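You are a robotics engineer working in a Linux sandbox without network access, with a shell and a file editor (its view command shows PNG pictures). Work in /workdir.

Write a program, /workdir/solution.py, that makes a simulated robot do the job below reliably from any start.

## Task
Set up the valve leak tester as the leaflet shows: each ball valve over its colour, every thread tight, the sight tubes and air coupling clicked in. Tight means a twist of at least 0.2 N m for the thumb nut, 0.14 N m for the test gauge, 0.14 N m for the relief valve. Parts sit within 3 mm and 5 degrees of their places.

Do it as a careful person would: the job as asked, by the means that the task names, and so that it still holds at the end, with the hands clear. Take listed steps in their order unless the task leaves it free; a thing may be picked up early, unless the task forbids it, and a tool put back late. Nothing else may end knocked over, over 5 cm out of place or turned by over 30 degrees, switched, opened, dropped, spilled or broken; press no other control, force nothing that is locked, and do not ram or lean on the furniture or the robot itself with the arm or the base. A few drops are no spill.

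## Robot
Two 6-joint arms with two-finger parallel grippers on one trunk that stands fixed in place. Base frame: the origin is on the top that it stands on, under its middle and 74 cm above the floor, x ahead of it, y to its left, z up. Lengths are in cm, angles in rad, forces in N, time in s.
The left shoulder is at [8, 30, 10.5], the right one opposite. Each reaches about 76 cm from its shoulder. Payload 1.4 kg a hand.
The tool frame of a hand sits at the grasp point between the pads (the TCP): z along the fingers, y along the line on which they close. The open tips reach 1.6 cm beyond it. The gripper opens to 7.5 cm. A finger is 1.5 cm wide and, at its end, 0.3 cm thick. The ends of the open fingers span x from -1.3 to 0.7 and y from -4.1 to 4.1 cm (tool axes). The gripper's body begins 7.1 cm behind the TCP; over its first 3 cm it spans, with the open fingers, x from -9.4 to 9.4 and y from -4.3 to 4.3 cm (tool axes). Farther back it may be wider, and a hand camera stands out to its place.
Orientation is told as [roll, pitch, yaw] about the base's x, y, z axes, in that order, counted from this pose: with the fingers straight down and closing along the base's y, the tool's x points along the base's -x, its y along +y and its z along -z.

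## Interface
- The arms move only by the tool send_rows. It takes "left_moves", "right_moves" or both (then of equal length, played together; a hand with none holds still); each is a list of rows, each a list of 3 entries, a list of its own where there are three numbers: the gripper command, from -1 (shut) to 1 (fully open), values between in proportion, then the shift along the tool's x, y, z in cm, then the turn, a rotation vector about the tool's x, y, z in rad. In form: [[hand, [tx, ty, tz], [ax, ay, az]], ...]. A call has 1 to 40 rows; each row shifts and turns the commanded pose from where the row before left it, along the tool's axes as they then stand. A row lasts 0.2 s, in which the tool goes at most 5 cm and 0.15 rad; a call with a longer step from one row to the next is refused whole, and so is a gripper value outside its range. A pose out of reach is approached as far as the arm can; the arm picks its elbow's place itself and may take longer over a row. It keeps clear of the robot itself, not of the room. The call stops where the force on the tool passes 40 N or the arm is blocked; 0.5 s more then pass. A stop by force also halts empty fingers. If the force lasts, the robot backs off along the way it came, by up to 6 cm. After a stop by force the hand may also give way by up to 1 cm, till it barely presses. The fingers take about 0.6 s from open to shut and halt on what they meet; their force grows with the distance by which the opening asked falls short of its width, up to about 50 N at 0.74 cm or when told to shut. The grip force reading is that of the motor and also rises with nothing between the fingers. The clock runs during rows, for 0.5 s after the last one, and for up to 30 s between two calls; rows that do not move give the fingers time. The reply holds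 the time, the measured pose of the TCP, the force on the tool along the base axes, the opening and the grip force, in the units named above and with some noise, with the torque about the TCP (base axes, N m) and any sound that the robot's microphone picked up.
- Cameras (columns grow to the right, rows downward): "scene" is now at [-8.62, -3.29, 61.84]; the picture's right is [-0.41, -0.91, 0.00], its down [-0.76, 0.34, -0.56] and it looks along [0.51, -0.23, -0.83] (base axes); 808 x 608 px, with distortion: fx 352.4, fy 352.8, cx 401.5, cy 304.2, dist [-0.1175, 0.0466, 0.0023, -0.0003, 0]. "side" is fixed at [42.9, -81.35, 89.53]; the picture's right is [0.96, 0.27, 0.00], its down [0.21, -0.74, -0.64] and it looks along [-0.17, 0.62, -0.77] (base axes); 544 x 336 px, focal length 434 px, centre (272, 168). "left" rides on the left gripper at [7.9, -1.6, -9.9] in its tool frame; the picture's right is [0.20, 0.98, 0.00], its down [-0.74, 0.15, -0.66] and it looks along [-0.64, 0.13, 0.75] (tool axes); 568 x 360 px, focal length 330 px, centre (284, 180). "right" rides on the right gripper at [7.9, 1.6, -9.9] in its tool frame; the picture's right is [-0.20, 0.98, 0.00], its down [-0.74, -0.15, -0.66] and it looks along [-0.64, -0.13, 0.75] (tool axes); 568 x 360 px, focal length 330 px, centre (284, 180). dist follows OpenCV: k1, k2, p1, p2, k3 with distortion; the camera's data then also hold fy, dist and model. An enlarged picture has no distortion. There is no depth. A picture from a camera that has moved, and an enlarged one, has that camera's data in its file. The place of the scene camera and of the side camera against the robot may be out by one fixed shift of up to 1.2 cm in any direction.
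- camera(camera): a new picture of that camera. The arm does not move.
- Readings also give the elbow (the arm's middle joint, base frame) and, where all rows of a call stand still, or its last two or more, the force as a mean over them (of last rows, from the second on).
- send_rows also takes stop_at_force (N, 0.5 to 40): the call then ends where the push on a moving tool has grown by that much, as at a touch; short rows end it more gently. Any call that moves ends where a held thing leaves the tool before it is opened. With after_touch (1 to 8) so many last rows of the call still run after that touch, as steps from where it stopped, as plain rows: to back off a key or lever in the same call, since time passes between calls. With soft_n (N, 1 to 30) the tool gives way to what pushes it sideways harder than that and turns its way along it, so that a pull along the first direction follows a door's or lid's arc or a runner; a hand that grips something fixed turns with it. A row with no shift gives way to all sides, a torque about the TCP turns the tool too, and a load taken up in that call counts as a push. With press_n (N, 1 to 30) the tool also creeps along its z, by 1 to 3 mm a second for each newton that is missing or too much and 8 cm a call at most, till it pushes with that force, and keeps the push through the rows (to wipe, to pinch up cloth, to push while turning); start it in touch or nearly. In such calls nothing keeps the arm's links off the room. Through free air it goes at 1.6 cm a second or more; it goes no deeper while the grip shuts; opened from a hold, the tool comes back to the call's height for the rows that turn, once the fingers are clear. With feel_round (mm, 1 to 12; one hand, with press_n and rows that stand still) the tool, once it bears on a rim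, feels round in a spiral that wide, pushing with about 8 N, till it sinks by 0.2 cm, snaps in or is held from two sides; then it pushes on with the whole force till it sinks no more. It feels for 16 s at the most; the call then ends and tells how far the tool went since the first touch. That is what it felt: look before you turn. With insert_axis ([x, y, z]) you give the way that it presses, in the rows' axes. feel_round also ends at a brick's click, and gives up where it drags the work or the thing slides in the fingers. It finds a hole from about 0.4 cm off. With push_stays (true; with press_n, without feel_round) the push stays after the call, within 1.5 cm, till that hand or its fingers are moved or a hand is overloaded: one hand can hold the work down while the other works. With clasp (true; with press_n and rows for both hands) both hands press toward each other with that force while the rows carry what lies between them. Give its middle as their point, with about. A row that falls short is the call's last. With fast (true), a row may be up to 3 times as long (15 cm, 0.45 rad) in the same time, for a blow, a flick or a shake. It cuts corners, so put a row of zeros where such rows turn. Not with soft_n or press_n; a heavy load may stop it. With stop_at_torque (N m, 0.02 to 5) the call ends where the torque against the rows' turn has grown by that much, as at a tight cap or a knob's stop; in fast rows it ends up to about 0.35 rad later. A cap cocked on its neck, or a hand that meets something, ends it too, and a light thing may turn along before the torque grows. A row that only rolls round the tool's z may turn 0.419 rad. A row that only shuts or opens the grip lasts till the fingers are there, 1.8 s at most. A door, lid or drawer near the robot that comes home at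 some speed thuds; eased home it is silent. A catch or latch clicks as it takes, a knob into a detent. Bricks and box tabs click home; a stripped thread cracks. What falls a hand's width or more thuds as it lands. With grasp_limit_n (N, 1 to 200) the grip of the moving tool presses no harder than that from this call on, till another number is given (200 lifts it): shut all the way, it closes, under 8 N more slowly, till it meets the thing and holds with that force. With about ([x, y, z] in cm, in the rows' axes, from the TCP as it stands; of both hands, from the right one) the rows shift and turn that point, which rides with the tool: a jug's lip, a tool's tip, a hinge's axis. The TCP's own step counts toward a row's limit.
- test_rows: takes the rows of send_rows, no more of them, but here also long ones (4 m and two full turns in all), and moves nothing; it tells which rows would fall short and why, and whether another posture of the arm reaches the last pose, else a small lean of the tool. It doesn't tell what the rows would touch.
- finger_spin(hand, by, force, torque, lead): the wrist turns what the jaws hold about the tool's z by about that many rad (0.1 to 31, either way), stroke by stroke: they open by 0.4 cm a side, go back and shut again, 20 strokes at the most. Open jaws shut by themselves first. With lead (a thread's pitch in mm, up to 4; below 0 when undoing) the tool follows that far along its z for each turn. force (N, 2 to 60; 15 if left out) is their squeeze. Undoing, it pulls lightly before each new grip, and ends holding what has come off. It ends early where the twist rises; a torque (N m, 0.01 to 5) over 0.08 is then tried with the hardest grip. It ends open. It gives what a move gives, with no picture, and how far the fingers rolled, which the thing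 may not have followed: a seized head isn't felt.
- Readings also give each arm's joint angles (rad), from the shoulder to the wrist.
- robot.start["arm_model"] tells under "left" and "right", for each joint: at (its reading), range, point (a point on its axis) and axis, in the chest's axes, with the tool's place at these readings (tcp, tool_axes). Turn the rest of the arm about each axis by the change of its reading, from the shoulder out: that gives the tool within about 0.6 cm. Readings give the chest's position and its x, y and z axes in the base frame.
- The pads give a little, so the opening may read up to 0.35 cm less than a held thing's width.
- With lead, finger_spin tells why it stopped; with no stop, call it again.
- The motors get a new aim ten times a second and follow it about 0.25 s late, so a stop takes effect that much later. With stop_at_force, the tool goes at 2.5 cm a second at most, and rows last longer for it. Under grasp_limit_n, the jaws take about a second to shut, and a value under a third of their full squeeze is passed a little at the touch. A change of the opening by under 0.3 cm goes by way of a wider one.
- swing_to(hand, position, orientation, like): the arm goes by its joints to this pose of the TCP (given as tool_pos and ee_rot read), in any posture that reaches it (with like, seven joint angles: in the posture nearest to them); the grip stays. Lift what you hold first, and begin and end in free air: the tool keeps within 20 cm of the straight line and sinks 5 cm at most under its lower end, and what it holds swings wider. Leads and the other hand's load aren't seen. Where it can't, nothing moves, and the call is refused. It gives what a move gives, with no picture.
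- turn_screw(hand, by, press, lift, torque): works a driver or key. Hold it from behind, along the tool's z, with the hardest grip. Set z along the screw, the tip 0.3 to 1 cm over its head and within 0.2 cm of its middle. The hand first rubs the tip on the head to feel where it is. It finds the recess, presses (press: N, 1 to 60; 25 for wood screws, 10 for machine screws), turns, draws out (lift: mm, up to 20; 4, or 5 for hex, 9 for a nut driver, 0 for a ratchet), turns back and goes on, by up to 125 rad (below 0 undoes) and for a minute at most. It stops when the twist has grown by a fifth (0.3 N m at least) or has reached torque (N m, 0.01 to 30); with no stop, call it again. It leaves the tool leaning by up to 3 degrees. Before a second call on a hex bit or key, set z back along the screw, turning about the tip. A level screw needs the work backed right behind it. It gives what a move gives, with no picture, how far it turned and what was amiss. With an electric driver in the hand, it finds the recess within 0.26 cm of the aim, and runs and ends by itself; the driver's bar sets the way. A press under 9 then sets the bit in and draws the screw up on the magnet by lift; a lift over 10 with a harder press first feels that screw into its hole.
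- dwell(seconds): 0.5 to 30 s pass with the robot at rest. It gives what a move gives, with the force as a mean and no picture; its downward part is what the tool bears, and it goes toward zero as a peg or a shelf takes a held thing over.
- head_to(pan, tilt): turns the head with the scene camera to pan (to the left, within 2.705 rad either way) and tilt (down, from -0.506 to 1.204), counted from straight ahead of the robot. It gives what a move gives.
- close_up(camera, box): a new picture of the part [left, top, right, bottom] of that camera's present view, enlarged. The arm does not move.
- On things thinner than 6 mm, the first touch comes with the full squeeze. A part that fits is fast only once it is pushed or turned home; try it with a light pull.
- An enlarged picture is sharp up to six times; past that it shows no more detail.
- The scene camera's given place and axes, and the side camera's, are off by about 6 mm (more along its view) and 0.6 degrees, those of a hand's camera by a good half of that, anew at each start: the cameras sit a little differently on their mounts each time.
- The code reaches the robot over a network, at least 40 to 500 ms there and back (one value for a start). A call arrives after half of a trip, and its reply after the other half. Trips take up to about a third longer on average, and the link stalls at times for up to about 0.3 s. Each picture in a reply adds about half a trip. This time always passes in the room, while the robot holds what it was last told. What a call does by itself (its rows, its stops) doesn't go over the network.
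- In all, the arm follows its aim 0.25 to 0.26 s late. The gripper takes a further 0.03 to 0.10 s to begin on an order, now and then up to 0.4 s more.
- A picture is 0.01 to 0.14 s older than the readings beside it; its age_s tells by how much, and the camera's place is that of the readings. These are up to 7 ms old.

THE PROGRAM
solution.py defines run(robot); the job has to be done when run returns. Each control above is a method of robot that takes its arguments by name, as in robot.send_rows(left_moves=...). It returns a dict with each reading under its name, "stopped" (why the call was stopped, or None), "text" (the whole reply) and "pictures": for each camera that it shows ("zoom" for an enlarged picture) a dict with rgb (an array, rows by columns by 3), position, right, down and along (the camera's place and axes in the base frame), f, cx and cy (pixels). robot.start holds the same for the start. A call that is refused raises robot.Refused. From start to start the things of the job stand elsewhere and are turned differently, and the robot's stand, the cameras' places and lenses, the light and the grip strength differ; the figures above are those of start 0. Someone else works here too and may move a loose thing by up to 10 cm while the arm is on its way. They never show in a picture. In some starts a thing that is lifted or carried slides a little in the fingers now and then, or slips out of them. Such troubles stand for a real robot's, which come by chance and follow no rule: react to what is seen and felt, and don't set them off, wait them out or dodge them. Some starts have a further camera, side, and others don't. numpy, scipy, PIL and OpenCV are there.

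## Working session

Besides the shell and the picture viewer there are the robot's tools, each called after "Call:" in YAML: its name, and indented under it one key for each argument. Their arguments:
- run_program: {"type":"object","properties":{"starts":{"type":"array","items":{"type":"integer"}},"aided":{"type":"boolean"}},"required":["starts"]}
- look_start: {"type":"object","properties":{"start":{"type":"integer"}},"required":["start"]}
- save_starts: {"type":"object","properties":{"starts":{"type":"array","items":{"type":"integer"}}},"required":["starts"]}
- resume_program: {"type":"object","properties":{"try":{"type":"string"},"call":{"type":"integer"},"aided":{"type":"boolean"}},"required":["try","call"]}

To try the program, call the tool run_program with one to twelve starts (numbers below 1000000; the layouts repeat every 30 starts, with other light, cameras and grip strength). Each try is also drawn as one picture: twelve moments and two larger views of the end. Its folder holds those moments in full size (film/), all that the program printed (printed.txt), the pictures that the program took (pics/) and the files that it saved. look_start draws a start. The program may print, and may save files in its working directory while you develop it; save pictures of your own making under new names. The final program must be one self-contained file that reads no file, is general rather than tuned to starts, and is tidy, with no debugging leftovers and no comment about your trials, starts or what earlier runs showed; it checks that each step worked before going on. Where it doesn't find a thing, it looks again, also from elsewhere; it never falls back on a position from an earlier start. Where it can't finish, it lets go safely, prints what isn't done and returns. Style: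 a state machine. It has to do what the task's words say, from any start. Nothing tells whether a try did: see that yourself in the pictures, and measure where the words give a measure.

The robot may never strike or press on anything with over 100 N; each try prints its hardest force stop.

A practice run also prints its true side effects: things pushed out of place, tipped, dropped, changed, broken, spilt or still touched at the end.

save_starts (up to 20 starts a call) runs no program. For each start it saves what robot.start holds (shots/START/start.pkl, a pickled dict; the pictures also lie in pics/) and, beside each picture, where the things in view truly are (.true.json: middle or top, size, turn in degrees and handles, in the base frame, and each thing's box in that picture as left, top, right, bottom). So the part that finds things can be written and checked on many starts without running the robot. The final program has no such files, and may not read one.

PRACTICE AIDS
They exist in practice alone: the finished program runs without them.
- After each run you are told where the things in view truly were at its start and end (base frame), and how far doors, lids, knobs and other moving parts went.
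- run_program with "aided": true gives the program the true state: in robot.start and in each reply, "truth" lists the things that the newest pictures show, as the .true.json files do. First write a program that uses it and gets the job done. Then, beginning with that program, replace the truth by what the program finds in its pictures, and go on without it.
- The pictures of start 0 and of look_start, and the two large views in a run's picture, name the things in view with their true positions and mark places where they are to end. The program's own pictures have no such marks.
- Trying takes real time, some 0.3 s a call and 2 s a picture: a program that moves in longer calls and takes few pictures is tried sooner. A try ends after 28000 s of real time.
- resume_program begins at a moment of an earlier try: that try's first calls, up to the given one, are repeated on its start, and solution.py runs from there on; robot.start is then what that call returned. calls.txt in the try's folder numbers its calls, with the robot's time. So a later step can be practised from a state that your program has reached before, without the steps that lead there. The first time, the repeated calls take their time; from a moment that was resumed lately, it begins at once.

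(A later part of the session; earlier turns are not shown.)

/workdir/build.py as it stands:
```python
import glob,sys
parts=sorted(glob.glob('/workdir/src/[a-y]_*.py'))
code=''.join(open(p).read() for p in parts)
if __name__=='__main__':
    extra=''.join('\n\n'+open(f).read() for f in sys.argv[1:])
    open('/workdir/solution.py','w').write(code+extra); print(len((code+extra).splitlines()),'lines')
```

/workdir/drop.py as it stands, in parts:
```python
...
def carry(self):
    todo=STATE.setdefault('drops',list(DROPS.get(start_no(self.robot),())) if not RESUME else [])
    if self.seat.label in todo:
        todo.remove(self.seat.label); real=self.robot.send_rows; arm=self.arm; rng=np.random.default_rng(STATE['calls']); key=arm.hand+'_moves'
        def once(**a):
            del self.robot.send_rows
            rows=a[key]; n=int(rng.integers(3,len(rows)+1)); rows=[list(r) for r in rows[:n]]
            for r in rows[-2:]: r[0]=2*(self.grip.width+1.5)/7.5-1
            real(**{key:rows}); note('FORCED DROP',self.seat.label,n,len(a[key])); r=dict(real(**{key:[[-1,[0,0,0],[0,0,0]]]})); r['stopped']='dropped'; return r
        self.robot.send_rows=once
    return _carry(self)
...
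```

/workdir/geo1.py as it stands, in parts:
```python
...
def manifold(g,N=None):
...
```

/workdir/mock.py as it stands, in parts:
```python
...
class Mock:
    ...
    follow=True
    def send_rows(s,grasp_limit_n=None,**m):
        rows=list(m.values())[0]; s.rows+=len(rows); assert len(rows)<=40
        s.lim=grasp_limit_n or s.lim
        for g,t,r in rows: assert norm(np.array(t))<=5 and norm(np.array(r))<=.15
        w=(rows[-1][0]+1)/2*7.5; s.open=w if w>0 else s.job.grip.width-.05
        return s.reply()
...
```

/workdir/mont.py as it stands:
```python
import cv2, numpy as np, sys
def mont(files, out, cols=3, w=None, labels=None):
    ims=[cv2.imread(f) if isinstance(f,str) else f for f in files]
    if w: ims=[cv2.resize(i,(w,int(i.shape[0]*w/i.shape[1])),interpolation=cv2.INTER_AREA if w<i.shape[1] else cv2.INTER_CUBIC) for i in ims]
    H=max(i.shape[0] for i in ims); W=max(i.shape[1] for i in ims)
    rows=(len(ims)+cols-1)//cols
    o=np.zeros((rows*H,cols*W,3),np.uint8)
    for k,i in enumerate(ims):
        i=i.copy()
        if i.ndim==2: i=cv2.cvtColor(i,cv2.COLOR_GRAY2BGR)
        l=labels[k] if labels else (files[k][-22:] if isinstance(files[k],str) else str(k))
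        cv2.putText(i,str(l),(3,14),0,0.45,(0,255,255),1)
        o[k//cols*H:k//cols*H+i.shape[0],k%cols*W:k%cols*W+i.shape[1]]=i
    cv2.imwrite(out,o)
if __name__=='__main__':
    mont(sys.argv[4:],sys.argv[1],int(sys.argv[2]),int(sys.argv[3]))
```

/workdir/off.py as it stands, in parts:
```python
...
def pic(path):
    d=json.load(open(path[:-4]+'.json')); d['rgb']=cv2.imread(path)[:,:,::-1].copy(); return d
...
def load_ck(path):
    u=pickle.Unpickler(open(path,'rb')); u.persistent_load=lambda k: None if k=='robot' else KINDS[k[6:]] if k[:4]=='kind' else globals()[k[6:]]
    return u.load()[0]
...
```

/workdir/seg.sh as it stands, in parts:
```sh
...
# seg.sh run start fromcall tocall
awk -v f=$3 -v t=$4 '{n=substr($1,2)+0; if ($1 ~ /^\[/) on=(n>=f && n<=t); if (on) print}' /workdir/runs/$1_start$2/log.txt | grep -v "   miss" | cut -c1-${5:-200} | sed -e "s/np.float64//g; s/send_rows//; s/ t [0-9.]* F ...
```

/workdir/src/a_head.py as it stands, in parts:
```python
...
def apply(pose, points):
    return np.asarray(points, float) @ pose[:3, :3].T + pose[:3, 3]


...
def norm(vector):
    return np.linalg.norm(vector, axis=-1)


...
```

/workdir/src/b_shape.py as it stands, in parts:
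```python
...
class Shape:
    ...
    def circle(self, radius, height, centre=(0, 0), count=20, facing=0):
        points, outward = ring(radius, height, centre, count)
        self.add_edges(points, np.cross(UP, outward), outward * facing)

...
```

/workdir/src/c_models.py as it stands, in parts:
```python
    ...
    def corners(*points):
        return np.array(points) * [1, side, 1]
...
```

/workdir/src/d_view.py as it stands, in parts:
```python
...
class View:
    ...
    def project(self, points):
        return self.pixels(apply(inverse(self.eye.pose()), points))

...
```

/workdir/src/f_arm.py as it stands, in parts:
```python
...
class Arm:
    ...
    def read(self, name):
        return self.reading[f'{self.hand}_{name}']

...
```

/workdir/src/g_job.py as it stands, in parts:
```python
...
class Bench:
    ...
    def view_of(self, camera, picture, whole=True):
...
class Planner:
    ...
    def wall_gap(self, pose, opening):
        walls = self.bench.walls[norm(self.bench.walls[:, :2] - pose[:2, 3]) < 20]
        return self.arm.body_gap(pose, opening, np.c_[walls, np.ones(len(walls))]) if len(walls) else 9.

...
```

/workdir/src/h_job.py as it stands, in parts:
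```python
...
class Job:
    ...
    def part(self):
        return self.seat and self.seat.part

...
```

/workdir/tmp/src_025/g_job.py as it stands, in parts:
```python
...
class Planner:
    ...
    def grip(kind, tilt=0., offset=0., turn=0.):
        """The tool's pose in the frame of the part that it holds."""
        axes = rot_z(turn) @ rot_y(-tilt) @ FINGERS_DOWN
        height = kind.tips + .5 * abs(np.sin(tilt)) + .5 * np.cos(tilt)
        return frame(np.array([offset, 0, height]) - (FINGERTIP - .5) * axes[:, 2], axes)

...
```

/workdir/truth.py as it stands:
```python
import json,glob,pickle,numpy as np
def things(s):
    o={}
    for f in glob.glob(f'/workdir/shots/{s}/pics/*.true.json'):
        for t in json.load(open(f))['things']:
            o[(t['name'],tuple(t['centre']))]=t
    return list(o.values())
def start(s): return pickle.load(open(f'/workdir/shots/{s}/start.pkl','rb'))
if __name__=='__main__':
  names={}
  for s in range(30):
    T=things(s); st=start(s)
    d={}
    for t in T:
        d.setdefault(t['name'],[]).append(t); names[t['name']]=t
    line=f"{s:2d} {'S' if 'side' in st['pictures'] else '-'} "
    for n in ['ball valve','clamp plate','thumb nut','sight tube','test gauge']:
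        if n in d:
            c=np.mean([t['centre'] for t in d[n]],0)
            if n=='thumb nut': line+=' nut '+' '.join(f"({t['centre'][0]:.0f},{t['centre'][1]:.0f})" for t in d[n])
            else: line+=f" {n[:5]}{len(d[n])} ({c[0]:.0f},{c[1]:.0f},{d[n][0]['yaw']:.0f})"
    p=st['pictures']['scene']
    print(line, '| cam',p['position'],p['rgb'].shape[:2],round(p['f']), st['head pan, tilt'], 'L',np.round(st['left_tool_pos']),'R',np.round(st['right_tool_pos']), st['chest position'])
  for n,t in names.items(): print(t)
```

```bash
cd /workdir; for s in 15 16 6 12 19 9 18 21 22 26 28 11; do echo "== $s"; grep -h "FORCED\|SETBACK\|WAY\|SKIP" runs/026_start$s/log.txt | sed 's/np.float64//g' | cut -c1-190 | awk '{k=$3 $4 $5 $6 $7; if (k==p) {c++; if (c>2) next} else c=0; p=k; print}' | head -24; done
```

```text
== 15
[584 1217] SETBACK Setback('the arm was stopped on its way') ['carry:1945', 'travel:1601', 'go:1124']
[597 1240] WAY lean 178.777 at [35.9 25.   1.6] grip -126.051 2.600 tool tilt 52.731 cost 9.852 rest (array([-1.5, 48.9,  1.3]), (89.95437383553924)) 12s
[619 1299] WAY lean 70.133 at [-2.  48.4  1.5] grip -34.377 2.600 tool tilt 35.743 cost 0 rest False 10s
== 16
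[462 960] SETBACK Setback('the arm was stopped on its way') ['carry:1945', 'travel:1601', 'go:1124']
[475 982] WAY lean 179.173 at [37.3 30.3  1.8] grip -126.051 2.600 tool tilt 53.122 cost 19.785 rest (array([44.7, 20.1,  1.3]), (89.95437383553924)) 16s
[481 1014] SETBACK Setback('something is in the way') ['pick_up:1923', 'settle:1147']
[493 1039] WAY lean 158.162 at [38.8 29.5  1.6] grip 143.239 2.600 tool tilt -14.934 cost 3.044 rest (array([44.7, 20.1,  1.3]), (89.95437383553924)) 17s
[501 1076] SETBACK Setback('the arm was stopped on its way') ['lay_down:2143', 'travel:1601', 'go:1124']
[514 1102] WAY lean 68.661 at [47.8 21.1  1.4] grip -22.918 2.600 tool tilt 45.738 cost 0 rest False 10s
== 6
[70 100] FORCED DROP ball valve 2 3 13
[71 104] SETBACK Setback('the arm was stopped on its way') ['carry:1945', 'travel:1601', 'go:1124']
[84 123] WAY lean 178.659 at [ 14.1 -17.1   2.6] grip 160.428 1.160 tool tilt -18.231 cost 0 rest (array([ 32.7, -45. ,   1.3]), (119.17522138721124)) 13s
[106 180] WAY lean 63.109 at [ 32.9 -44.8   1. ] grip -11.459 1.300 tool tilt 51.648 cost 0 rest False 9s
[111 200] SETBACK Setback('the fingers missed the valve') ['pick_up:1924', 'grasp:1817']
[124 223] WAY lean 62.944 at [ 32.9 -44.8   1. ] grip -11.459 1.300 tool tilt 51.483 cost 0 rest False 11s
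[243 417] FORCED DROP thumb nut 1 9 11
[244 422] SETBACK Setback('the arm was stopped on its way') ['carry:1945', 'travel:1601', 'go:1124']
[257 444] WAY lean 2.928 at [18.1 -0.6  0.6] grip 0.000 2.750 tool tilt -1.619 cost 0 rest False 3s
[709 1423] FORCED DROP sight tube 3 11 22
[710 1429] SETBACK Setback('the arm was stopped on its way') ['carry:1945', 'travel:1601', 'go:1124']
[730 1460] WAY lean 93.744 at [ 43.7 -26.9   1.2] grip 126.051 2.050 tool tilt 32.297 cost 3.613 rest (array([ 25.7, -34. ,   1.3]), (92.81916281119337)) 14s
[743 1501] SETBACK Setback('it is not clear how the tube lies') ['study:2131']
[765 1550] SETBACK Setback('it is not clear how the tube lies') ['study:2131']
[781 1580] WAY lean 93.783 at [ 43.7 -26.8   1.2] grip 126.051 2.050 tool tilt 32.258 cost 3.815 rest (array([ 25.7, -34. ,   1.3]), (92.81916281119337)) 16s
[794 1625] SETBACK Setback('it is not clear how the tube lies') ['study:2131']
[816 1674] WAY lean 93.815 at [ 43.7 -26.8   1.2] grip 126.051 2.050 tool tilt 32.226 cost 3.911 rest (array([ 25.7, -34. ,   1.3]), (92.81916281119337)) 15s
[831 1720] WAY lean 93.798 at [ 43.7 -26.8   1.2] grip 126.051 2.050 tool tilt 32.243 cost 4.288 rest (array([ 25.7, -34. ,   1.3]), (92.81916281119337)) 15s
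[844 1766] SETBACK Setback('it is not clear how the tube lies') ['study:2131']
[859 1798] SETBACK Setback('it is not clear how the tube lies') ['study:2131']
[875 1832] WAY lean 93.823 at [ 43.7 -26.8   1.2] grip 126.051 2.050 tool tilt 32.218 cost 4.349 rest (array([ 25.7, -34. ,   1.3]), (92.81916281119337)) 14s
[888 1872] SETBACK Setback('it is not clear how the tube lies') ['study:2131']
[893 1882] SKIP sight tube 3
== 12
[102 160] FORCED DROP ball valve 5 9 22
[103 164] SETBACK Setback('the arm was stopped on its way') ['carry:1945', 'travel:1601', 'go:1124']
[116 186] WAY lean 120.586 at [28.9 53.1  1.3] grip 103.132 1.300 tool tilt -17.485 cost 7.444 rest (array([ 2.4, 50.1,  1.2]), (61.879441874128915)) 17s
[136 246] WAY lean 63.058 at [ 2.4 49.6  1.7] grip 45.837 1.300 tool tilt -17.205 cost 0 rest (array([ 2.4, 65.1,  1.7]), (0.0)) 12s
[141 267] SETBACK Setback('the fingers missed the valve') ['pick_up:1924', 'grasp:1817']
[154 289] WAY lean 63.259 at [ 2.5 49.5  1.7] grip 45.837 1.300 tool tilt -17.412 cost 0 rest (array([ 2.4, 65.1,  1.7]), (0.0)) 10s
[159 308] SETBACK Setback('the fingers missed the valve') ['pick_up:1924', 'grasp:1817']
[172 329] WAY lean 63.358 at [ 2.5 49.4  1.7] grip 45.837 1.300 tool tilt -17.519 cost 0 rest (array([ 2.4, 65.1,  1.7]), (0.0)) 12s
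[177 350] SETBACK Setback('the fingers missed the valve') ['pick_up:1924', 'grasp:1817']
[190 374] WAY lean 63.487 at [ 2.6 49.3  1.7] grip 45.837 1.300 tool tilt -17.649 cost 0 rest (array([ 2.4, 65.1,  1.7]), (0.0)) 12s
[210 424] WAY lean 0.735 at [ 2.4 64.6  2.1] grip 0.000 1.300 tool tilt 0.071 cost 0 rest False 3s
[503 1070] FORCED DROP gauge 7 22
[504 1076] SETBACK Setback('the arm was stopped on its way') ['carry:1945', 'travel:1601', 'go:1124']
[517 1099] WAY lean 0.667 at [42.5  9.2  3.4] grip 0.000 4.200 tool tilt 0.515 cost 0 rest False 3s
[813 1663] FORCED DROP sight tube 6 17 21
[814 1670] SETBACK Setback('the arm was stopped on its way') ['carry:1945', 'travel:1601', 'go:1124']
[826 1696] WAY lean 23.159 at [25.7 26.5  7.2] grip -22.918 2.550 tool tilt 0.224 cost 0 rest (array([ 2.4, 50.1,  1. ]), (0.0)) 9s
[847 1751] WAY lean 0.751 at [ 2.5 50.2  3.6] grip 0.000 2.050 tool tilt 0.551 cost 0 rest False 5s
== 19
[77 128] FORCED DROP ball valve 3 11 17
[78 134] SETBACK Setback('the arm was stopped on its way') ['carry:1945', 'travel:1601', 'go:1124']
[91 154] WAY lean 61.348 at [ 9.5 38.2  1.5] grip -57.296 1.300 tool tilt 3.246 cost 47.304 rest (array([13.7, 69.1,  1.2]), (61.879441874128915)) 9s
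[92 170] SETBACK Setback('the arm was stopped on its way') ['place:1911', 'travel:1601', 'go:1124']
[107 202] WAY lean 62.192 at [ 9.7 38.2  1.3] grip -57.296 1.300 tool tilt 3.996 cost 64.258 rest (array([13.7, 69.1,  1.2]), (61.879441874128915)) 9s
[108 218] SETBACK Setback('the arm was stopped on its way') ['place:1911', 'travel:1601', 'go:1124']
[123 250] WAY lean 62.321 at [ 9.7 38.2  1.3] grip -57.296 1.300 tool tilt 4.081 cost 63.472 rest (array([13.7, 69.1,  1.2]), (61.879441874128915)) 9s
[124 265] SETBACK Setback('the arm was stopped on its way') ['place:1911', 'travel:1601', 'go:1124']
[136 291] WAY lean 60.661 at [ 9.6 38.2  1.4] grip -57.296 1.300 tool tilt 2.517 cost 53.119 rest (array([13.7, 69.1,  1.2]), (61.879441874128915)) 10s
[137 308] SETBACK Setback('the arm was stopped on its way') ['place:1911', 'travel:1601', 'go:1124']
[152 341] WAY lean 62.198 at [ 9.7 38.2  1.3] grip -57.296 1.300 tool tilt 3.971 cost 62.301 rest (array([13.7, 69.1,  1.2]), (61.879441874128915)) 10s
[153 358] SETBACK Setback('the arm was stopped on its way') ['place:1911', 'travel:1601', 'go:1124']
[165 382] WAY lean 61.252 at [ 9.6 38.2  1.4] grip -57.296 1.300 tool tilt 3.148 cost 52.649 rest (array([13.7, 69.1,  1.2]), (61.879441874128915)) 9s
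[166 398] SETBACK Setback('the arm was stopped on its way') ['place:1911', 'travel:1601', 'go:1124']
[178 420] WAY lean 61.070 at [ 9.6 38.2  1.4] grip -57.296 1.300 tool tilt 2.970 cost 53.380 rest (array([13.7, 69.1,  1.2]), (61.879441874128915)) 8s
[179 434] SETBACK Setback('the arm was stopped on its way') ['place:1911', 'travel:1601', 'go:1124']
[200 484] WAY lean 63.954 at [ 9.7 38.3  1.4] grip -57.296 1.300 tool tilt 5.801 cost 59.177 rest (array([13.7, 69.1,  1.2]), (61.879441874128915)) 13s
[201 505] SETBACK Setback('the arm was stopped on its way') ['place:1911', 'travel:1601', 'go:1124']
[216 537] WAY lean 62.286 at [ 9.7 38.2  1.3] grip -57.296 1.300 tool tilt 4.079 cost 62.621 rest (array([13.7, 69.1,  1.2]), (61.879441874128915)) 8s
[217 551] SETBACK Setback('the arm was stopped on its way') ['place:1911', 'travel:1601', 'go:1124']
[229 574] WAY lean 61.295 at [ 9.6 38.2  1.3] grip -57.296 1.300 tool tilt 3.188 cost 56.023 rest (array([13.7, 69.1,  1.2]), (61.879441874128915)) 7s
[230 588] SETBACK Setback('the arm was stopped on its way') ['place:1911', 'travel:1601', 'go:1124']
[245 620] WAY lean 62.159 at [ 9.7 38.2  1.3] grip -57.296 1.300 tool tilt 3.963 cost 63.554 rest (array([13.7, 69.1,  1.2]), (61.879441874128915)) 8s
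[246 634] SETBACK Setback('the arm was stopped on its way') ['place:1911', 'travel:1601', 'go:1124']
== 9
[124 188] FORCED DROP ball valve 6 3 25
[125 192] SETBACK Setback('the arm was stopped on its way') ['carry:1945', 'travel:1601', 'go:1124']
[138 215] WAY lean 1.164 at [24.7 65.3  2.5] grip 0.000 1.300 tool tilt -0.841 cost 0 rest False 2s
[475 976] SETBACK Setback('something is in the way') ['pick_up:1923', 'settle:1147']
[485 989] SETBACK Setback('something is in the way') ['pick_up:1923', 'settle:1147']
[495 1002] SETBACK Setback('something is in the way') ['pick_up:1923', 'settle:1147']
[535 1054] FORCED DROP relief valve 15 19
[536 1061] SETBACK Setback('the arm was stopped on its way') ['carry:1945', 'travel:1601', 'go:1124']
[549 1084] WAY lean 71.261 at [30.5 33.7  4.1] grip -28.648 2.600 tool tilt 42.603 cost 0 rest False 8s
[659 1309] FORCED DROP sight tube 1 13 25
[660 1315] SETBACK Setback('the arm was stopped on its way') ['carry:1945', 'travel:1601', 'go:1124']
[672 1336] WAY lean 2.923 at [27.4 23.9  5.8] grip 0.000 2.050 tool tilt 1.893 cost 0 rest False 6s
== 18
[145 223] FORCED DROP clamp plate 8 20
[146 228] SETBACK Setback('the arm was stopped on its way') ['carry:1945', 'travel:1601', 'go:1124']
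[163 264] WAY lean 0.132 at [43.5 37.   2.3] grip 8.594 4.400 tool tilt -8.613 cost 2.270 rest False 1s
[552 1140] FORCED DROP air coupling 5 17
[553 1144] SETBACK Setback('the arm was stopped on its way') ['carry:1945', 'travel:1601', 'go:1124']
[566 1168] WAY lean 3.307 at [38.9  1.5  1.8] grip 17.189 1.700 tool tilt 20.007 cost 0 rest False 3s
== 21
[253 531] FORCED DROP thumb nut 2 27 31
[254 540] SETBACK Setback('the arm was stopped on its way') ['carry:1945', 'travel:1601', 'go:1124']
[270 570] WAY lean 1.344 at [23.6 25.2  4.9] grip 0.000 2.750 tool tilt 1.306 cost 0.017 rest False 3s
[434 946] FORCED DROP gauge 8 22
[435 952] SETBACK Setback('the arm was stopped on its way') ['carry:1945', 'travel:1601', 'go:1124']
[448 977] WAY lean 47.907 at [38.9 11.5  1.8] grip 57.296 4.200 tool tilt 10.169 cost 0 rest (array([-2.8, 67.7,  1. ]), (0.0)) 10s
[468 1034] WAY lean 1.387 at [-2.8 67.5  2.4] grip 0.000 4.200 tool tilt -0.441 cost 0 rest False 2s
[730 1575] SETBACK Setback('the tube does not go in') ['insert:1968']
[773 1646] FORCED DROP sight tube 5 4 15
[774 1651] SETBACK Setback('the arm was stopped on its way') ['carry:1945', 'travel:1601', 'go:1124']
[787 1675] WAY lean 94.062 at [19.1 13.8  3.1] grip -40.107 2.550 tool tilt 53.955 cost 0.858 rest (array([-0.8, 50.7,  1. ]), (0.0)) 16s
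[788 1698] SETBACK Setback('the arm was stopped on its way') ['place:1911', 'travel:1601', 'go:1124']
[809 1754] SETBACK Setback('it is not clear how the tube lies') ['study:2131']
[821 1782] WAY lean 94.011 at [19.1 13.8  3.1] grip -40.107 2.550 tool tilt 53.904 cost 0.845 rest (array([-0.8, 50.7,  1. ]), (0.0)) 18s
[822 1807] SETBACK Setback('the arm was stopped on its way') ['place:1911', 'travel:1601', 'go:1124']
[834 1832] WAY lean 94.095 at [19.1 13.8  3.1] grip -40.107 2.550 tool tilt 53.988 cost 0.848 rest (array([-0.8, 50.7,  1. ]), (0.0)) 14s
[835 1854] SETBACK Setback('the arm was stopped on its way') ['place:1911', 'travel:1601', 'go:1124']
[836 1856] SETBACK Refused('it found no way there; nothing moved') ['recover:2062', 'rise:1808', 'plan_line:1101', 'plan:1061', 'regain_aim:1132', 'g:2214', 'call:67', '_answer:53']
[837 1858] SETBACK Refused('it found no way there; nothing moved') ['recover:2062', 'rise:1808', 'plan_line:1101', 'plan:1061', 'regain_aim:1132', 'g:2214', 'call:67', '_answer:53']
[838 1860] SETBACK Refused('it found no way there; nothing moved') ['recover:2062', 'rise:1808', 'plan_line:1101', 'plan:1061', 'regain_aim:1132', 'g:2214', 'call:67', '_answer:53']
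[844 1871] SKIP sight tube 5
[844 1871] SETBACK Refused('it found no way there; nothing moved') ['place:1911', 'travel:1597', 'plan:1061', 'regain_aim:1132', 'g:2214', 'call:67', '_answer:53']
[845 1874] SETBACK Refused('it found no way there; nothing moved') ['recover:2062', 'rise:1808', 'plan_line:1101', 'plan:1061', 'regain_aim:1132', 'g:2214', 'call:67', '_answer:53']
[846 1876] SETBACK Refused('it found no way there; nothing moved') ['recover:2062', 'rise:1808', 'plan_line:1101', 'plan:1061', 'regain_aim:1132', 'g:2214', 'call:67', '_answer:53']
== 22
[34 60] FORCED DROP ball valve 1 16 17
[35 66] SETBACK Setback('the arm was stopped on its way') ['carry:1945', 'travel:1601', 'go:1124']
[48 89] WAY lean 119.679 at [24.6 45.6  4.3] grip 91.673 1.300 tool tilt -28.205 cost 0.925 rest (array([31.5, -0.2,  1.2]), (61.879441874128915)) 12s
[71 153] WAY lean 60.974 at [31.6  0.1  1.4] grip 22.918 1.300 tool tilt -38.030 cost 0 rest False 10s
[322 668] SETBACK Setback('the nut does not go in') ['insert:1968']
[536 1156] FORCED DROP relief valve 6 16
[537 1162] SETBACK Setback('the arm was stopped on its way') ['carry:1945', 'travel:1601', 'go:1124']
[550 1183] WAY lean 4.145 at [36.6 15.   2.5] grip 0.000 2.600 tool tilt -3.867 cost 0 rest False 3s
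[624 1353] FORCED DROP air coupling 15 18
[625 1359] SETBACK Setback('the arm was stopped on its way') ['carry:1945', 'travel:1601', 'go:1124']
[643 1391] WAY lean 84.819 at [31.8 27.1  3.5] grip -80.214 1.700 tool tilt 4.604 cost 0 rest (array([31.5, -0.2,  0.8]), (89.95437383553924)) 6s
[667 1441] SETBACK Setback('it is not clear how the coupling lies') ['study:2131']
[685 1478] SETBACK Setback('it is not clear how the coupling lies') ['study:2131']
[703 1513] SETBACK Setback('it is not clear how the coupling lies') ['study:2131']
[829 1766] WAY lean 87.419 at [31.  -0.7  0.7] grip 57.296 1.700 tool tilt -30.119 cost 8.008 rest (array([ 6.5, 66.8,  1. ]), (0.0)) 11s
[852 1824] SKIP air coupling
== 26
[180 345] FORCED DROP clamp plate 21 21
[181 353] SETBACK Setback('the arm was stopped on its way') ['carry:1945', 'travel:1601', 'go:1124']
[194 380] WAY lean 0.533 at [13.4 39.1  1.2] grip 8.594 4.400 tool tilt -8.172 cost 24.457 rest False 1s
[201 398] SETBACK Setback('something is in the way') ['pick_up:1923', 'settle:1147']
[213 426] WAY lean 0.445 at [13.4 39.1  1.2] grip 8.594 4.400 tool tilt -8.338 cost 23.973 rest False 1s
[217 438] SETBACK Refused('it found no way there; nothing moved') ['pick_up:1923', 'settle:1144', 'plan:1061', 'regain_aim:1132', 'g:2214', 'call:67', '_answer:53']
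[218 440] SETBACK Refused('it found no way there; nothing moved') ['recover:2062', 'rise:1808', 'plan_line:1101', 'plan:1061', 'regain_aim:1132', 'g:2214', 'call:67', '_answer:53']
[219 443] SETBACK Refused('it found no way there; nothing moved') ['recover:2062', 'rise:1808', 'plan_line:1101', 'plan:1061', 'regain_aim:1132', 'g:2214', 'call:67', '_answer:53']
== 28
[100 182] FORCED DROP ball valve 4 22 22
[101 190] SETBACK Setback('the arm was stopped on its way') ['carry:1945', 'travel:1601', 'go:1124']
[114 214] WAY lean 170.624 at [20.  37.5  4.1] grip 131.780 1.160 tool tilt -38.933 cost 0.028 rest (array([-0.1, 51.2,  1.3]), (119.17522138721124)) 19s
[123 255] SETBACK Setback('the arm was stopped on its way') ['lay_down:2143', 'travel:1601', 'go:1124']
[140 286] WAY lean 63.130 at [-2.8 68.4  1.3] grip -5.730 1.300 tool tilt 57.258 cost 0 rest False 14s
[228 454] FORCED DROP thumb nut 1 9 17
[229 459] SETBACK Setback('the arm was stopped on its way') ['carry:1945', 'travel:1601', 'go:1124']
[242 482] WAY lean 3.044 at [22.6 62.9  0.4] grip -5.730 2.750 tool tilt -2.779 cost 0 rest False 4s
[553 1183] FORCED DROP gauge 4 24
[554 1188] SETBACK Setback('the arm was stopped on its way') ['carry:1945', 'travel:1601', 'go:1124']
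[567 1210] WAY lean 0.874 at [33.   9.8  2.4] grip 0.000 4.200 tool tilt -0.137 cost 0 rest False 2s
[867 1817] SETBACK Setback('the tube is not seen to sit well') ['let_go:1994']
[879 1843] WAY lean 0.556 at [20.2 33.8  6.6] grip 0.000 2.050 tool tilt -0.518 cost 0 rest False 10s
== 11
[83 143] FORCED DROP ball valve 4 15 20
[84 150] SETBACK Setback('the arm was stopped on its way') ['carry:1945', 'travel:1601', 'go:1124']
[97 174] WAY lean 62.232 at [ 39.1 -21.7   4. ] grip -11.459 1.300 tool tilt 50.677 cost 0 rest False 9s
[454 1060] FORCED DROP relief valve 19 28
[455 1068] SETBACK Setback('the arm was stopped on its way') ['carry:1945', 'travel:1601', 'go:1124']
[468 1093] WAY lean 83.626 at [ 41.9 -18.2   4. ] grip 57.296 2.600 tool tilt -26.321 cost 0.010 rest (array([18.8,  6.9,  1. ]), (0.0)) 17s
[490 1158] WAY lean 0.472 at [18.9  7.1  2.3] grip 0.000 2.600 tool tilt 0.279 cost 0 rest False 4s
[627 1461] FORCED DROP sight tube 4 18 21
[628 1468] SETBACK Setback('the arm was stopped on its way') ['carry:1945', 'travel:1601', 'go:1124']
[643 1497] SETBACK Setback('it is not clear how the tube lies') ['study:2131']
[656 1530] WAY lean 107.941 at [ 35.  -14.4   4.9] grip -120.321 2.550 tool tilt -11.244 cost 0.516 rest (array([ 26.8, -28.1,   1.3]), (92.81916281119337)) 18s
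[677 1595] WAY lean 92.913 at [ 25.2 -26.5   1.2] grip -51.566 2.050 tool tilt 41.360 cost 0 rest (array([15.8,  6.9,  1. ]), (0.0)) 18s
[697 1663] WAY lean 0.615 at [15.8  7.   3.5] grip 0.000 2.050 tool tilt 0.459 cost 0 rest False 7s
```

```bash
cd /workdir; sed -n '/^\[46[5-9] /,/^\[486 /p' runs/026_start9/log.txt | sed -e "s/np.float64//g; s/send_rows//; s/ t [0-9.]* F/ F/; s/grasp_limit_n/lim/; s/  */ /g" | cut -c1-210 | head -90
```

```text
[465 959] 4 F [6.2, 3.2, 1.1] M [-0.52, 1.0, 0.6] o 4.080 52.700
[465 961] miss [-0.09 0.16 -0.01] deg [0.3 0.1 2.4] lag [ -8 -12 8 6 -13 -48] at [29.4 42.1 5.9]
[466 961] 1 F [3.2, 1.6, 0.4] M [0.03, 0.0, 0.1] o 5.580 0.100
[467 962] 5 F [0.7, 0.1, -1.7] M [0.02, 0.02, 0.04] o 5.580 0.100
[467 963] miss [ 0.04 -0.18 -0.01] deg [-0.1 0.2 -0.7] lag [ -1 -7 -14 8 -7 -4] at [29.5 41.8 8.5]
[468 963] fit 135 manifold 11 0.670 rate [ 0.67 0.69 475. ] moved [-0.05 0.06 0. ] 0.3s
[468 963] SEATED -0.047 [-7.836 6.421 0.043] 0.016
[468 963] STATE place relief valve
[469 963] 20 F [4.7, -2.6, 3.4] M [-0.03, -0.11, -0.01] o 3.980 0.200
[469 969] miss [ 0.03 -0.4 0.37] deg [-0.8 -0.7 0.4] lag [ 2 -1 2 1 0 -3] at [42.3 10.5 7.7]
[470 969] fit 136 fitting tray 3 0.800 rate [ 0.8 0.95 195. ] moved [-0.04 -0.1 -0.06] 0.1s
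[470 969] STATE pick_up relief valve
[471 969] swing_to F [2.5, -1.0, 0.0] M [0.0, -0.02, 0.0] o 3.980 0.000
[472 970] 7 F [0.8, -1.4, 10.5] M [-0.17, -0.68, 0.04] o 3.980 0.000
[472 972] miss [ 0.94 -0.19 2.23] deg [-1.5 -3.8 0.1] lag [ 3 42 23 -2 -1 -7] at [43.1 10.7 7. ]
[473 972] fit 137 fitting tray 3 0.790 rate [ 0.79 0.98 195. ] moved [ 0.06 0.16 -0.16] 0.1s
[474 972] swing_to F [-7.4, 3.4, 1.5] M [0.01, -0.28, -0.04] o 3.980 0.200
[475 973] 9 F [-3.6, -0.2, 10.4] M [-0.02, -0.79, -0.09] o 3.980 0.100
[475 976] miss [ 0.83 -0.45 2.34] deg [-1.5 -3.7 0.1] lag [ 9 58 33 -4 -15 4] at [43.1 10.6 7. ]
[475 976] SETBACK Setback('something is in the way') ['pick_up:1923', 'settle:1147']
[475 976] STATE recover relief valve
[475 976] 
[475 976] checkpoint recover
[475 976] TRUTH [('ball valve', [25.7, 43.0, 2.8], 170.0, 0), ('ball valve', [25.7, 25.0, 2.8], 100.0, 0), ('ball valve', [25.7, 35.8, 2.8], 152.0, 0), ('ball valve', [25.7, 32.2, 2.8], 114.0, 0), ('ball valve'
[476 976] dwell {'seconds': 1} F [-3.8, 0.1, 9.8] M [-0.04, -0.75, -0.07] o 3.980 0.100
[477 977] swing_to F [-5.2, 1.5, 3.3] M [0.0, -0.45, -0.06] o 3.980 0.000
[478 978] 5 F [-5.6, 3.0, -1.5] M [0.05, -0.03, -0.03] o 3.980 0.100
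[478 980] miss [ 0.07 0.05 -0.05] deg [0.3 0. 0. ] lag [ 6 9 -6 5 -12 4] at [43.1 10.6 9.9]
[478 980] STATE place relief valve
[479 980] 6 F [3.2, -2.6, 2.7] M [0.07, -0.09, 0.0] o 3.980 0.000
[479 982] miss [ 0.15 -0.14 0.55] deg [-0.2 -0.7 -0.3] lag [ 8 -8 21 -16 -10 -7] at [42.5 10.8 7.7]
[480 982] fit 138 fitting tray 3 0.800 rate [ 0.8 0.95 194. ] moved [-0. -0.12 0.18] 0.1s
[480 982] STATE pick_up relief valve
[481 982] swing_to F [3.1, -2.0, 0.3] M [0.07, -0.01, 0.01] o 3.980 0.100
[482 983] 7 F [-0.6, -0.1, 7.4] M [-0.1, -0.63, 0.0] o 3.980 0.100
[482 985] miss [ 0.38 -0.22 2.27] deg [-1.2 -2.5 0. ] lag [ 7 39 30 -27 -9 6] at [42.6 10.7 7. ]
[483 985] fit 139 fitting tray 3 0.780 rate [ 0.78 0.98 193. ] moved [-0.06 -0.03 -0.21] 0.2s
[484 985] swing_to F [-1.5, -0.4, 5.5] M [-0.02, -0.46, -0.03] o 3.980 0.100
[485 987] 9 F [-2.2, 0.1, 10.2] M [-0.16, -0.85, -0.03] o 3.980 0.100
[485 989] miss [ 0.62 -0.29 2.35] deg [-1.5 -3.1 0.1] lag [ 6 58 28 -17 -10 6] at [42.8 10.6 6.9]
[485 989] SETBACK Setback('something is in the way') ['pick_up:1923', 'settle:1147']
[485 989] STATE recover relief valve
[485 989] 
[485 989] checkpoint recover
[485 989] TRUTH [('ball valve', [25.7, 43.0, 2.8], 170.0, 0), ('ball valve', [25.7, 25.0, 2.8], 100.0, 0), ('ball valve', [25.7, 35.8, 2.8], 152.0, 0), ('ball valve', [25.7, 32.2, 2.8], 114.0, 0), ('ball valve'
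[486 989] dwell {'seconds': 1} F [-1.6, 0.4, 10.7] M [-0.11, -0.83, 0.0] o 3.980 0.100
```

```bash
cd /workdir; grep -h "stopped in\|out of reach\|fell short\|short" runs/026_start*/log.txt | sed 's/.* o [0-9.]* [0-9.]* //; s/[0-9][0-9.]*/N/g' | sort | uniq -c | sort -rn | cut -c1-330 | head -20
```

```text
     11 left hand out of reach, approached as far as the arm can: row N (row N: the arm would meet the robot's body; short by N cm and N rad)
      5 left hand out of reach, approached as far as the arm can: row N (row N: the arm can't take that pose from this posture; short by N cm and N rad)
      4 stopped in row N (left hand): the held thing left the tool; the commanded pose is now the measured one
      3 left hand out of reach, approached as far as the arm can: row N (row N: the arm would meet the robot's body; short by N cm and N rad) stops so far: N
      1 stops so far: N, the hardest at N N stopped in row N (left hand): the force on the tool passed its limit at N N (the readings are from after the stop); the commanded pose is now the measured one
      1 left hand out of reach, approached as far as the arm can: row N (row N: the arm would meet the robot's body; short by N cm and N rad) stops so far: N stopped in row N (left hand): the arm was blocked (arm near the robot's body); the commanded pose is now the measured one
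```

```bash
cd /workdir; sed -n '/^\[486 /,/^\[535 /p' runs/026_start9/log.txt | sed -e "s/np.float64//g; s/send_rows//; s/ t [0-9.]* F/ F/; s/grasp_limit_n/lim/; s/  */ /g" | grep -v "TRUTH\|checkpoint" | cut -c1-170 | grep "miss\|STATE\|SETBACK\|fit" | head -70; python3 - <<'E'
from mont import mont
import cv2
mont([cv2.imread(f'/workdir/runs/026_start9/v{i}.jpg') for i in (136,137,139,141)],'/workdir/tmp/m.png',2,800,None)
E
```

```text
[488 993] miss [ 0.01 -0.15 0.08] deg [-0.2 -0. -0. ] lag [-3 10 -2 4 -6 4] at [42.9 10.4 10. ]
[488 993] STATE place relief valve
[489 995] miss [ 0.28 -0.09 0.5 ] deg [-0.5 -0.7 -0.3] lag [ 4 -8 21 -13 -5 -3] at [42.6 10.8 7.6]
[490 995] fit 140 fitting tray 3 0.800 rate [ 0.8 0.97 194. ] moved [ 0.07 -0.01 0.22] 0.1s
[490 995] STATE pick_up relief valve
[492 999] miss [ 0.65 -0.37 2.23] deg [-1.2 -3.1 0.1] lag [ -1 36 36 -20 0 3] at [42.9 10.5 6.9]
[493 999] fit 141 fitting tray 3 0.790 rate [ 0.79 0.97 195. ] moved [-0.1 -0.09 -0.18] 0.1s
[495 1002] miss [ 0.82 -0.27 2.33] deg [-1.2 -3.4 -0.1] lag [ 6 52 37 -17 -17 -8] at [43. 10.5 6.9]
[495 1002] SETBACK Setback('something is in the way') ['pick_up:1923', 'settle:1147']
[495 1002] STATE recover relief valve
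[498 1006] miss [-0.12 -0.03 -0.01] deg [-0.1 -0. -0.3] lag [ -3 18 -20 13 -7 -4] at [42.9 10.5 9.9]
[498 1006] STATE place relief valve
[499 1008] miss [ 0.24 -0.06 0.48] deg [-0.7 -0.8 0.2] lag [ 3 -2 8 -4 -4 7] at [42.5 10.7 7.6]
[500 1008] fit 142 fitting tray 3 0.790 rate [ 0.79 0.98 195. ] moved [0.1 0.09 0.2 ] 0.1s
[500 1008] STATE pick_up relief valve
[502 1012] miss [ 0.72 -0.22 2.18] deg [-1.2 -3.2 -0. ] lag [ 6 40 29 -14 0 -9] at [43. 10.7 6.9]
[503 1012] fit 143 fitting tray 3 0.780 rate [ 0.78 0.97 194. ] moved [-0.08 -0.02 -0.2 ] 0.1s
[505 1016] miss [ 0.75 -0.43 2.25] deg [-1.5 -3.5 0. ] lag [ -1 58 28 -9 -14 4] at [42.9 10.4 6.8]
[505 1016] SETBACK Setback('something is in the way') ['pick_up:1923', 'settle:1147']
[505 1016] STATE recover relief valve
[508 1020] miss [ 0.02 -0.1 -0.02] deg [ 0. 0.1 -0.1] lag [ 1 9 -4 5 -8 4] at [42.9 10.3 9.7]
[508 1020] STATE place relief valve
[509 1022] miss [ 0.25 -0.11 0.41] deg [-0.6 -0.7 -0.3] lag [ 5 -6 13 -7 -5 -3] at [42.5 10.7 7.5]
[510 1022] fit 144 fitting tray 3 0.780 rate [ 0.78 0.98 194. ] moved [ 0.08 -0. 0.21] 0.1s
[510 1022] STATE pick_up relief valve
[511 1024] miss [ 0.44 -0.3 2.14] deg [-1.1 -3. 0.1] lag [ 0 46 22 -12 -1 2] at [42.7 10.6 6.8]
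[512 1024] fit 145 fitting tray 3 0.790 rate [ 0.79 0.98 193. ] moved [-0.11 -0.11 -0.21] 0.1s
[514 1028] miss [ 0.48 -0.24 2.3 ] deg [-1.1 -3. -0. ] lag [ 0 59 27 -17 -16 -11] at [42.6 10.5 6.8]
[514 1028] SETBACK Setback('something is in the way') ['pick_up:1923', 'settle:1147']
[514 1028] STATE recover relief valve
[517 1032] miss [ 0.04 -0.04 0.11] deg [-0. 0.2 -0.2] lag [ 0 3 11 -6 -6 -5] at [42.7 10.5 9.9]
[517 1032] STATE place relief valve
[518 1034] miss [ 0.08 -0.09 0.46] deg [-0.3 -0.5 0.2] lag [ 6 -6 17 -13 -7 5] at [42.3 10.7 7.5]
[519 1034] fit 146 fitting tray 3 0.790 rate [ 0.79 0.95 194. ] moved [0.11 0.09 0.25] 0.2s
[519 1034] STATE pick_up relief valve
[520 1037] miss [ 0.25 -0.2 2.11] deg [-1.1 -2.6 -0.2] lag [ 9 50 19 -17 4 -8] at [42.5 10.7 6.8]
[521 1037] fit 147 fitting tray 3 0.780 rate [ 0.78 0.97 194. ] moved [-0.03 0.06 -0.24] 0.1s
[523 1041] miss [ 0.27 -0.31 2.25] deg [-1.4 -2.7 -0.1] lag [ 9 60 22 -18 -8 -10] at [42.5 10.6 6.7]
[523 1041] SETBACK Setback('something is in the way') ['pick_up:1923', 'settle:1147']
[523 1041] STATE recover relief valve
[526 1045] miss [-0.02 0.06 0.1 ] deg [-0.2 0.1 -0.3] lag [ 4 10 -5 3 -4 -2] at [42.5 10.7 9.8]
[526 1045] STATE place relief valve
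[527 1047] miss [0.01 0.12 0.01] deg [-0. -0.3 0.3] lag [ 4 -3 -2 0 5 5] at [42.3 11. 7. ]
[528 1047] fit 148 fitting tray 3 0.780 rate [ 0.78 0.98 192. ] moved [0.03 0.01 0.25] 0.1s
[528 1047] STATE pick_up relief valve
[529 1049] miss [-0.21 -0.06 -0.31] deg [ 0.1 0.5 -0.6] lag [-1 -2 1 -4 -7 -3] at [42.1 10.8 4.4]
[530 1049] fit 149 fitting tray 3 0.770 rate [ 0.77 0.95 190. ] moved [-0.14 -0.15 0.01] 0.1s
[531 1051] miss [0.03 0.12 0.07] deg [0.3 0.1 0.1] lag [ -6 -15 1 -3 4 8] at [42.2 10.8 4.7]
[533 1054] miss [-0.13 -0.13 -0.01] deg [ 0. 0. -0.1] lag [ -2 12 -12 7 1 3] at [42.1 10.7 6.8]
[534 1054] fit 150 relief valve 1 0.750 rate [ 0.61 0.95 79. ] moved [0. 0. 0.] 0.1s
[534 1054] fit 150 relief valve 1 0.760 rate [ 0.61 0.95 79. ] moved [0. 0. 0.] 0.1s
[534 1054] fit 150 relief valve 1 0.750 rate [ 0.75 0.95 82. ] moved [ 0.05 -0.01 -0.01] 0.1s
[534 1054] fit 150 manifold 11 0.000 rate [0. 1. 0.] moved [0. 0. 0.] 0.0s
[534 1054] STATE carry relief valve
```

View /workdir/tmp/m.png

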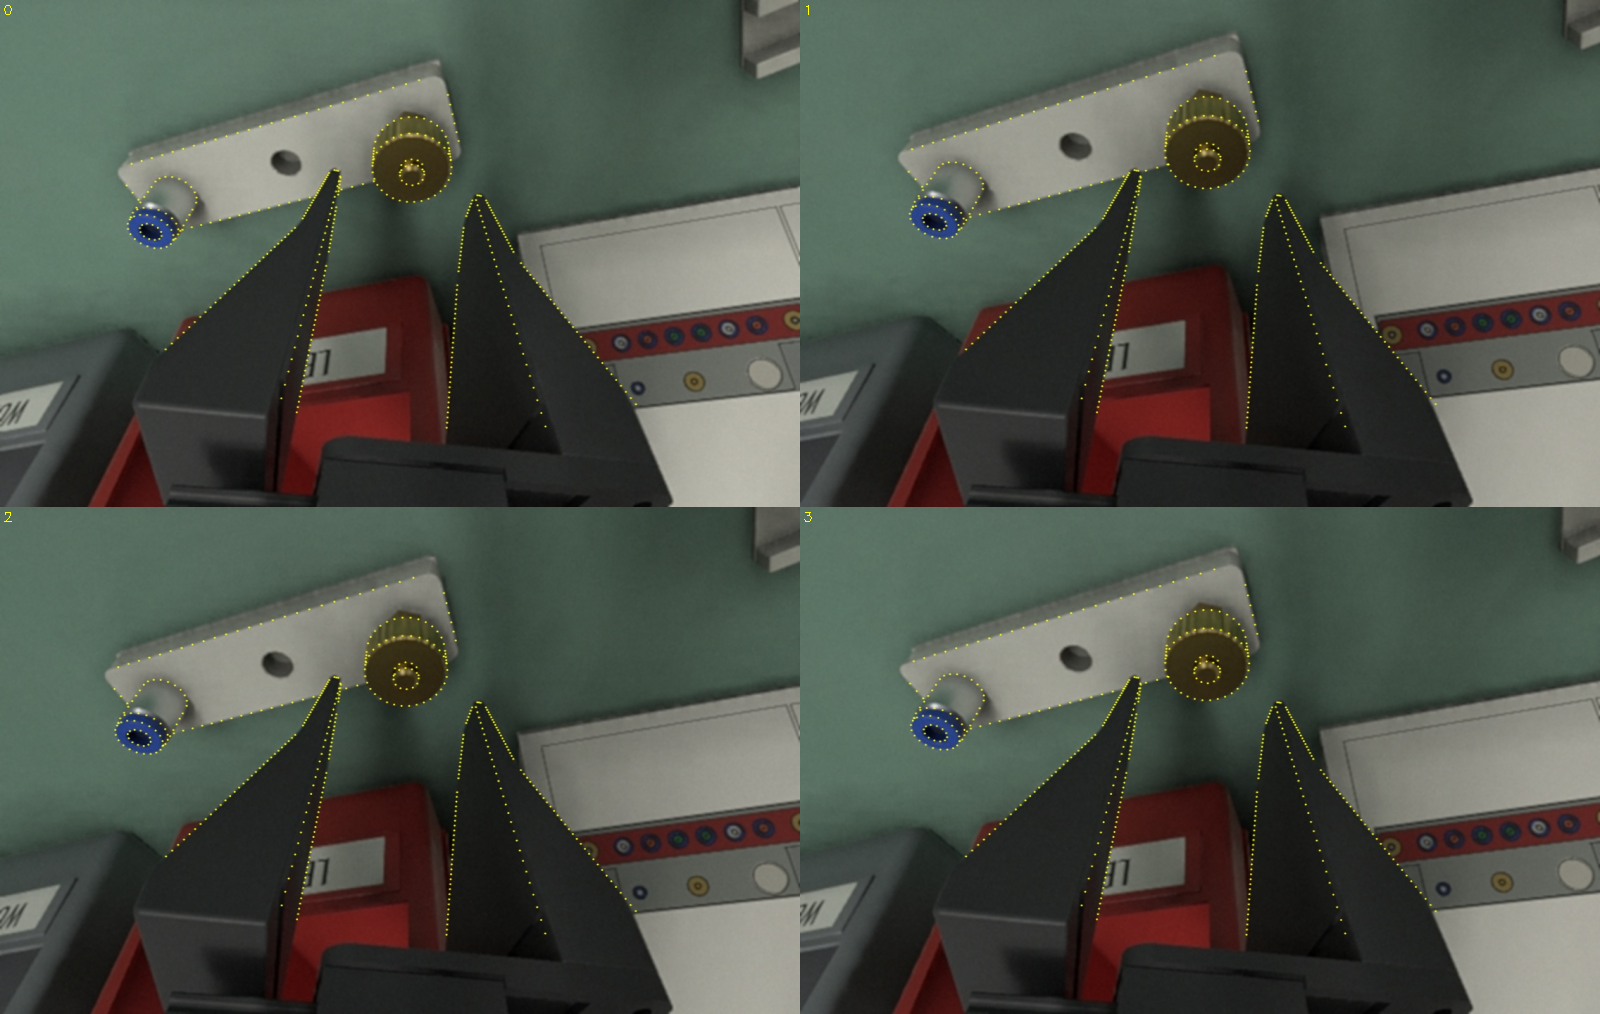

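```bash
cd /workdir; cat > t16.py <<'E'
from mont import mont
exec(open('off.py').read())
job=load_ck('/workdir/runs/026_start9/ck_475_recover.pkl'); b=job.bench; a=job.arm; P=job.planner; part=job.part
pose=part.pose()@job.grip.pose; print(pose, P.wall_gap(pose,4), P.wall_gap(a.pose(),4)); print(apply(a.pose(),a.corners(4)[1]))
p=pic(sorted(glob.glob('/workdir/runs/026_start9/pics/*scene.png'))[-1]) if 0 else None
import truth
for cam in ('scene','side'):
    p=truth.start(9)['pictures'].get(cam)
    if p is None: continue
    v=b.view_of('scene',p) ; o=cv2.resize(v.rgb[:,:,::-1],None,fx=3,fy=3,interpolation=cv2.INTER_CUBIC)
    for w in b.walls[norm(b.walls[:,:2]-pose[:2,3])<20]: cv2.circle(o,tuple((v.project(w)*3).astype(int)),2,{3:(255,0,0),7:(0,255,0),10:(0,255,255),13:(0,128,255)}.get(int(w[2]),(255,0,255)),-1)
    for w in apply(a.pose(),a.corners(4)[1]): cv2.circle(o,tuple((v.project(w)*3).astype(int)),5,(255,255,255),-1)
    c=(v.project(pose[:3,3])*3).astype(int); cv2.imwrite(f'/workdir/tmp/m_{cam}.png',o[max(c[1]-500,0):c[1]+200,max(c[0]-500,0):c[0]+500]); break
W=b.walls
for x in range(44,62,2): print(x,' '.join(f'{W[(np.abs(W[:,0]-x)<1.01)&(np.abs(W[:,1]-y)<1.01),2].max(initial=0):3.0f}' for y in range(-10,30,2)))
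E
python3 t16.py
```

```text
[[-0.886  0.464 -0.005 42.342]
 [ 0.464  0.886 -0.006 10.974]
 [ 0.001 -0.008 -1.     4.633]
 [ 0.     0.     0.     1.   ]] 2.918769917220289 4.078211078229311
[[47.398  0.959 13.251]
 [39.615  5.022 12.658]
 [50.416  6.738 13.245]
 [42.633 10.802 12.652]
 [53.434 12.517 13.239]
 [45.651 16.581 12.646]
 [33.828 13.262 17.463]]
44   0   0   0   0   0   0   0   0   0   0   0   0   0   0   0   0   0   0   0   0
46   0   0   0   0   0   0   0   0   0   0   0   0   0   0   0   0   0   0   0   0
48   0   0   0   0   0   0   0   0   0   0   0   0   0   0   0   0   0   0   0   0
50   0   0   0   0   0   0   0   0   0   0   0   0   0   0   0   0   0   0   0   0
52   0   0   0   0   0   0   0   0   0   0   0   0   0   0   0   0   0   0   0   0
54   0   0   0   0   0   0   0   0   0   0   0   0   0   7   7   7   7   0   0   0
56   7   0   0   7   7   7   7   7   7   7   0   0   0  10  10  10  10   7   7   7
58  10   0   0  10  10  10  10  10  10  10   7   0   0  13  13  13  13  10  10  10
60  13   0   0  13  13  13  13  13  13  13  10   0   0  16  16  16  16  13  13  13
```

View /workdir/tmp/m_scene.png

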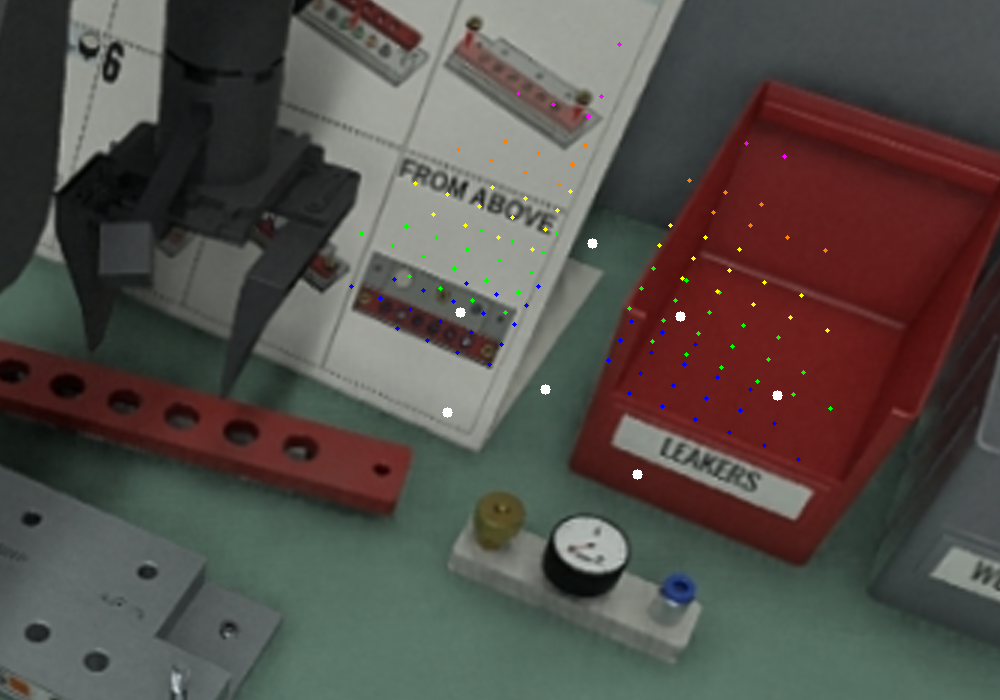

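```bash
cd /workdir; cat > t17.py <<'E'
from mont import mont
exec(open('off.py').read())
ims=[];lab=[]
for s in (9,15,6,22,18,11):
    f=sorted(glob.glob(f'/workdir/runs/026_start{s}/ck_*_place.pkl'),key=lambda f:int(f.split('ck_')[1].split('_')[0]))[0]
    job=load_ck(f); b=job.bench
    import truth
    v=b.view_of('scene',truth.start(s)['pictures']['scene']); px=v.project(b.middle+np.mgrid[-65:66:.25,-65:66:.25,0:1].reshape(3,-1).T).astype(np.float32).reshape(524,524,2)
    o=cv2.remap(v.rgb[:,:,::-1].copy(),px[...,0],px[...,1],cv2.INTER_LINEAR); o=np.clip(o*1.5,0,255).astype(np.uint8); o=cv2.resize(o,None,fx=2,fy=2)
    for c,bare,cov in zip(b.cells,b.seen_bare,b.seen_covered):
        q=((c-b.cells[0])*8).astype(int)
        if cov and not bare: cv2.circle(o,(q[1],q[0]),1,(255,255,255),-1)
        elif bare and cov: cv2.circle(o,(q[1],q[0]),1,(255,255,0),-1)
    for c in b.walls[b.walls[:,2]==3]:
        q=((c-b.cells[0])*8).astype(int); cv2.circle(o,(q[1],q[0]),3,(0,255,255),-1)
    c=((apply(b.manifold.pose(),[8,22,0])-b.cells[0])*8).astype(int); ims.append(o[::-1,::-1][1048-c[0]-220:1048-c[0]+220,max(1048-c[1]-320,0):1048-c[1]+320].copy()); lab.append(str(s))
mont(ims,'/workdir/tmp/m.png',3,None,lab)
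E
python3 t17.py
```

```text
(no output)
```

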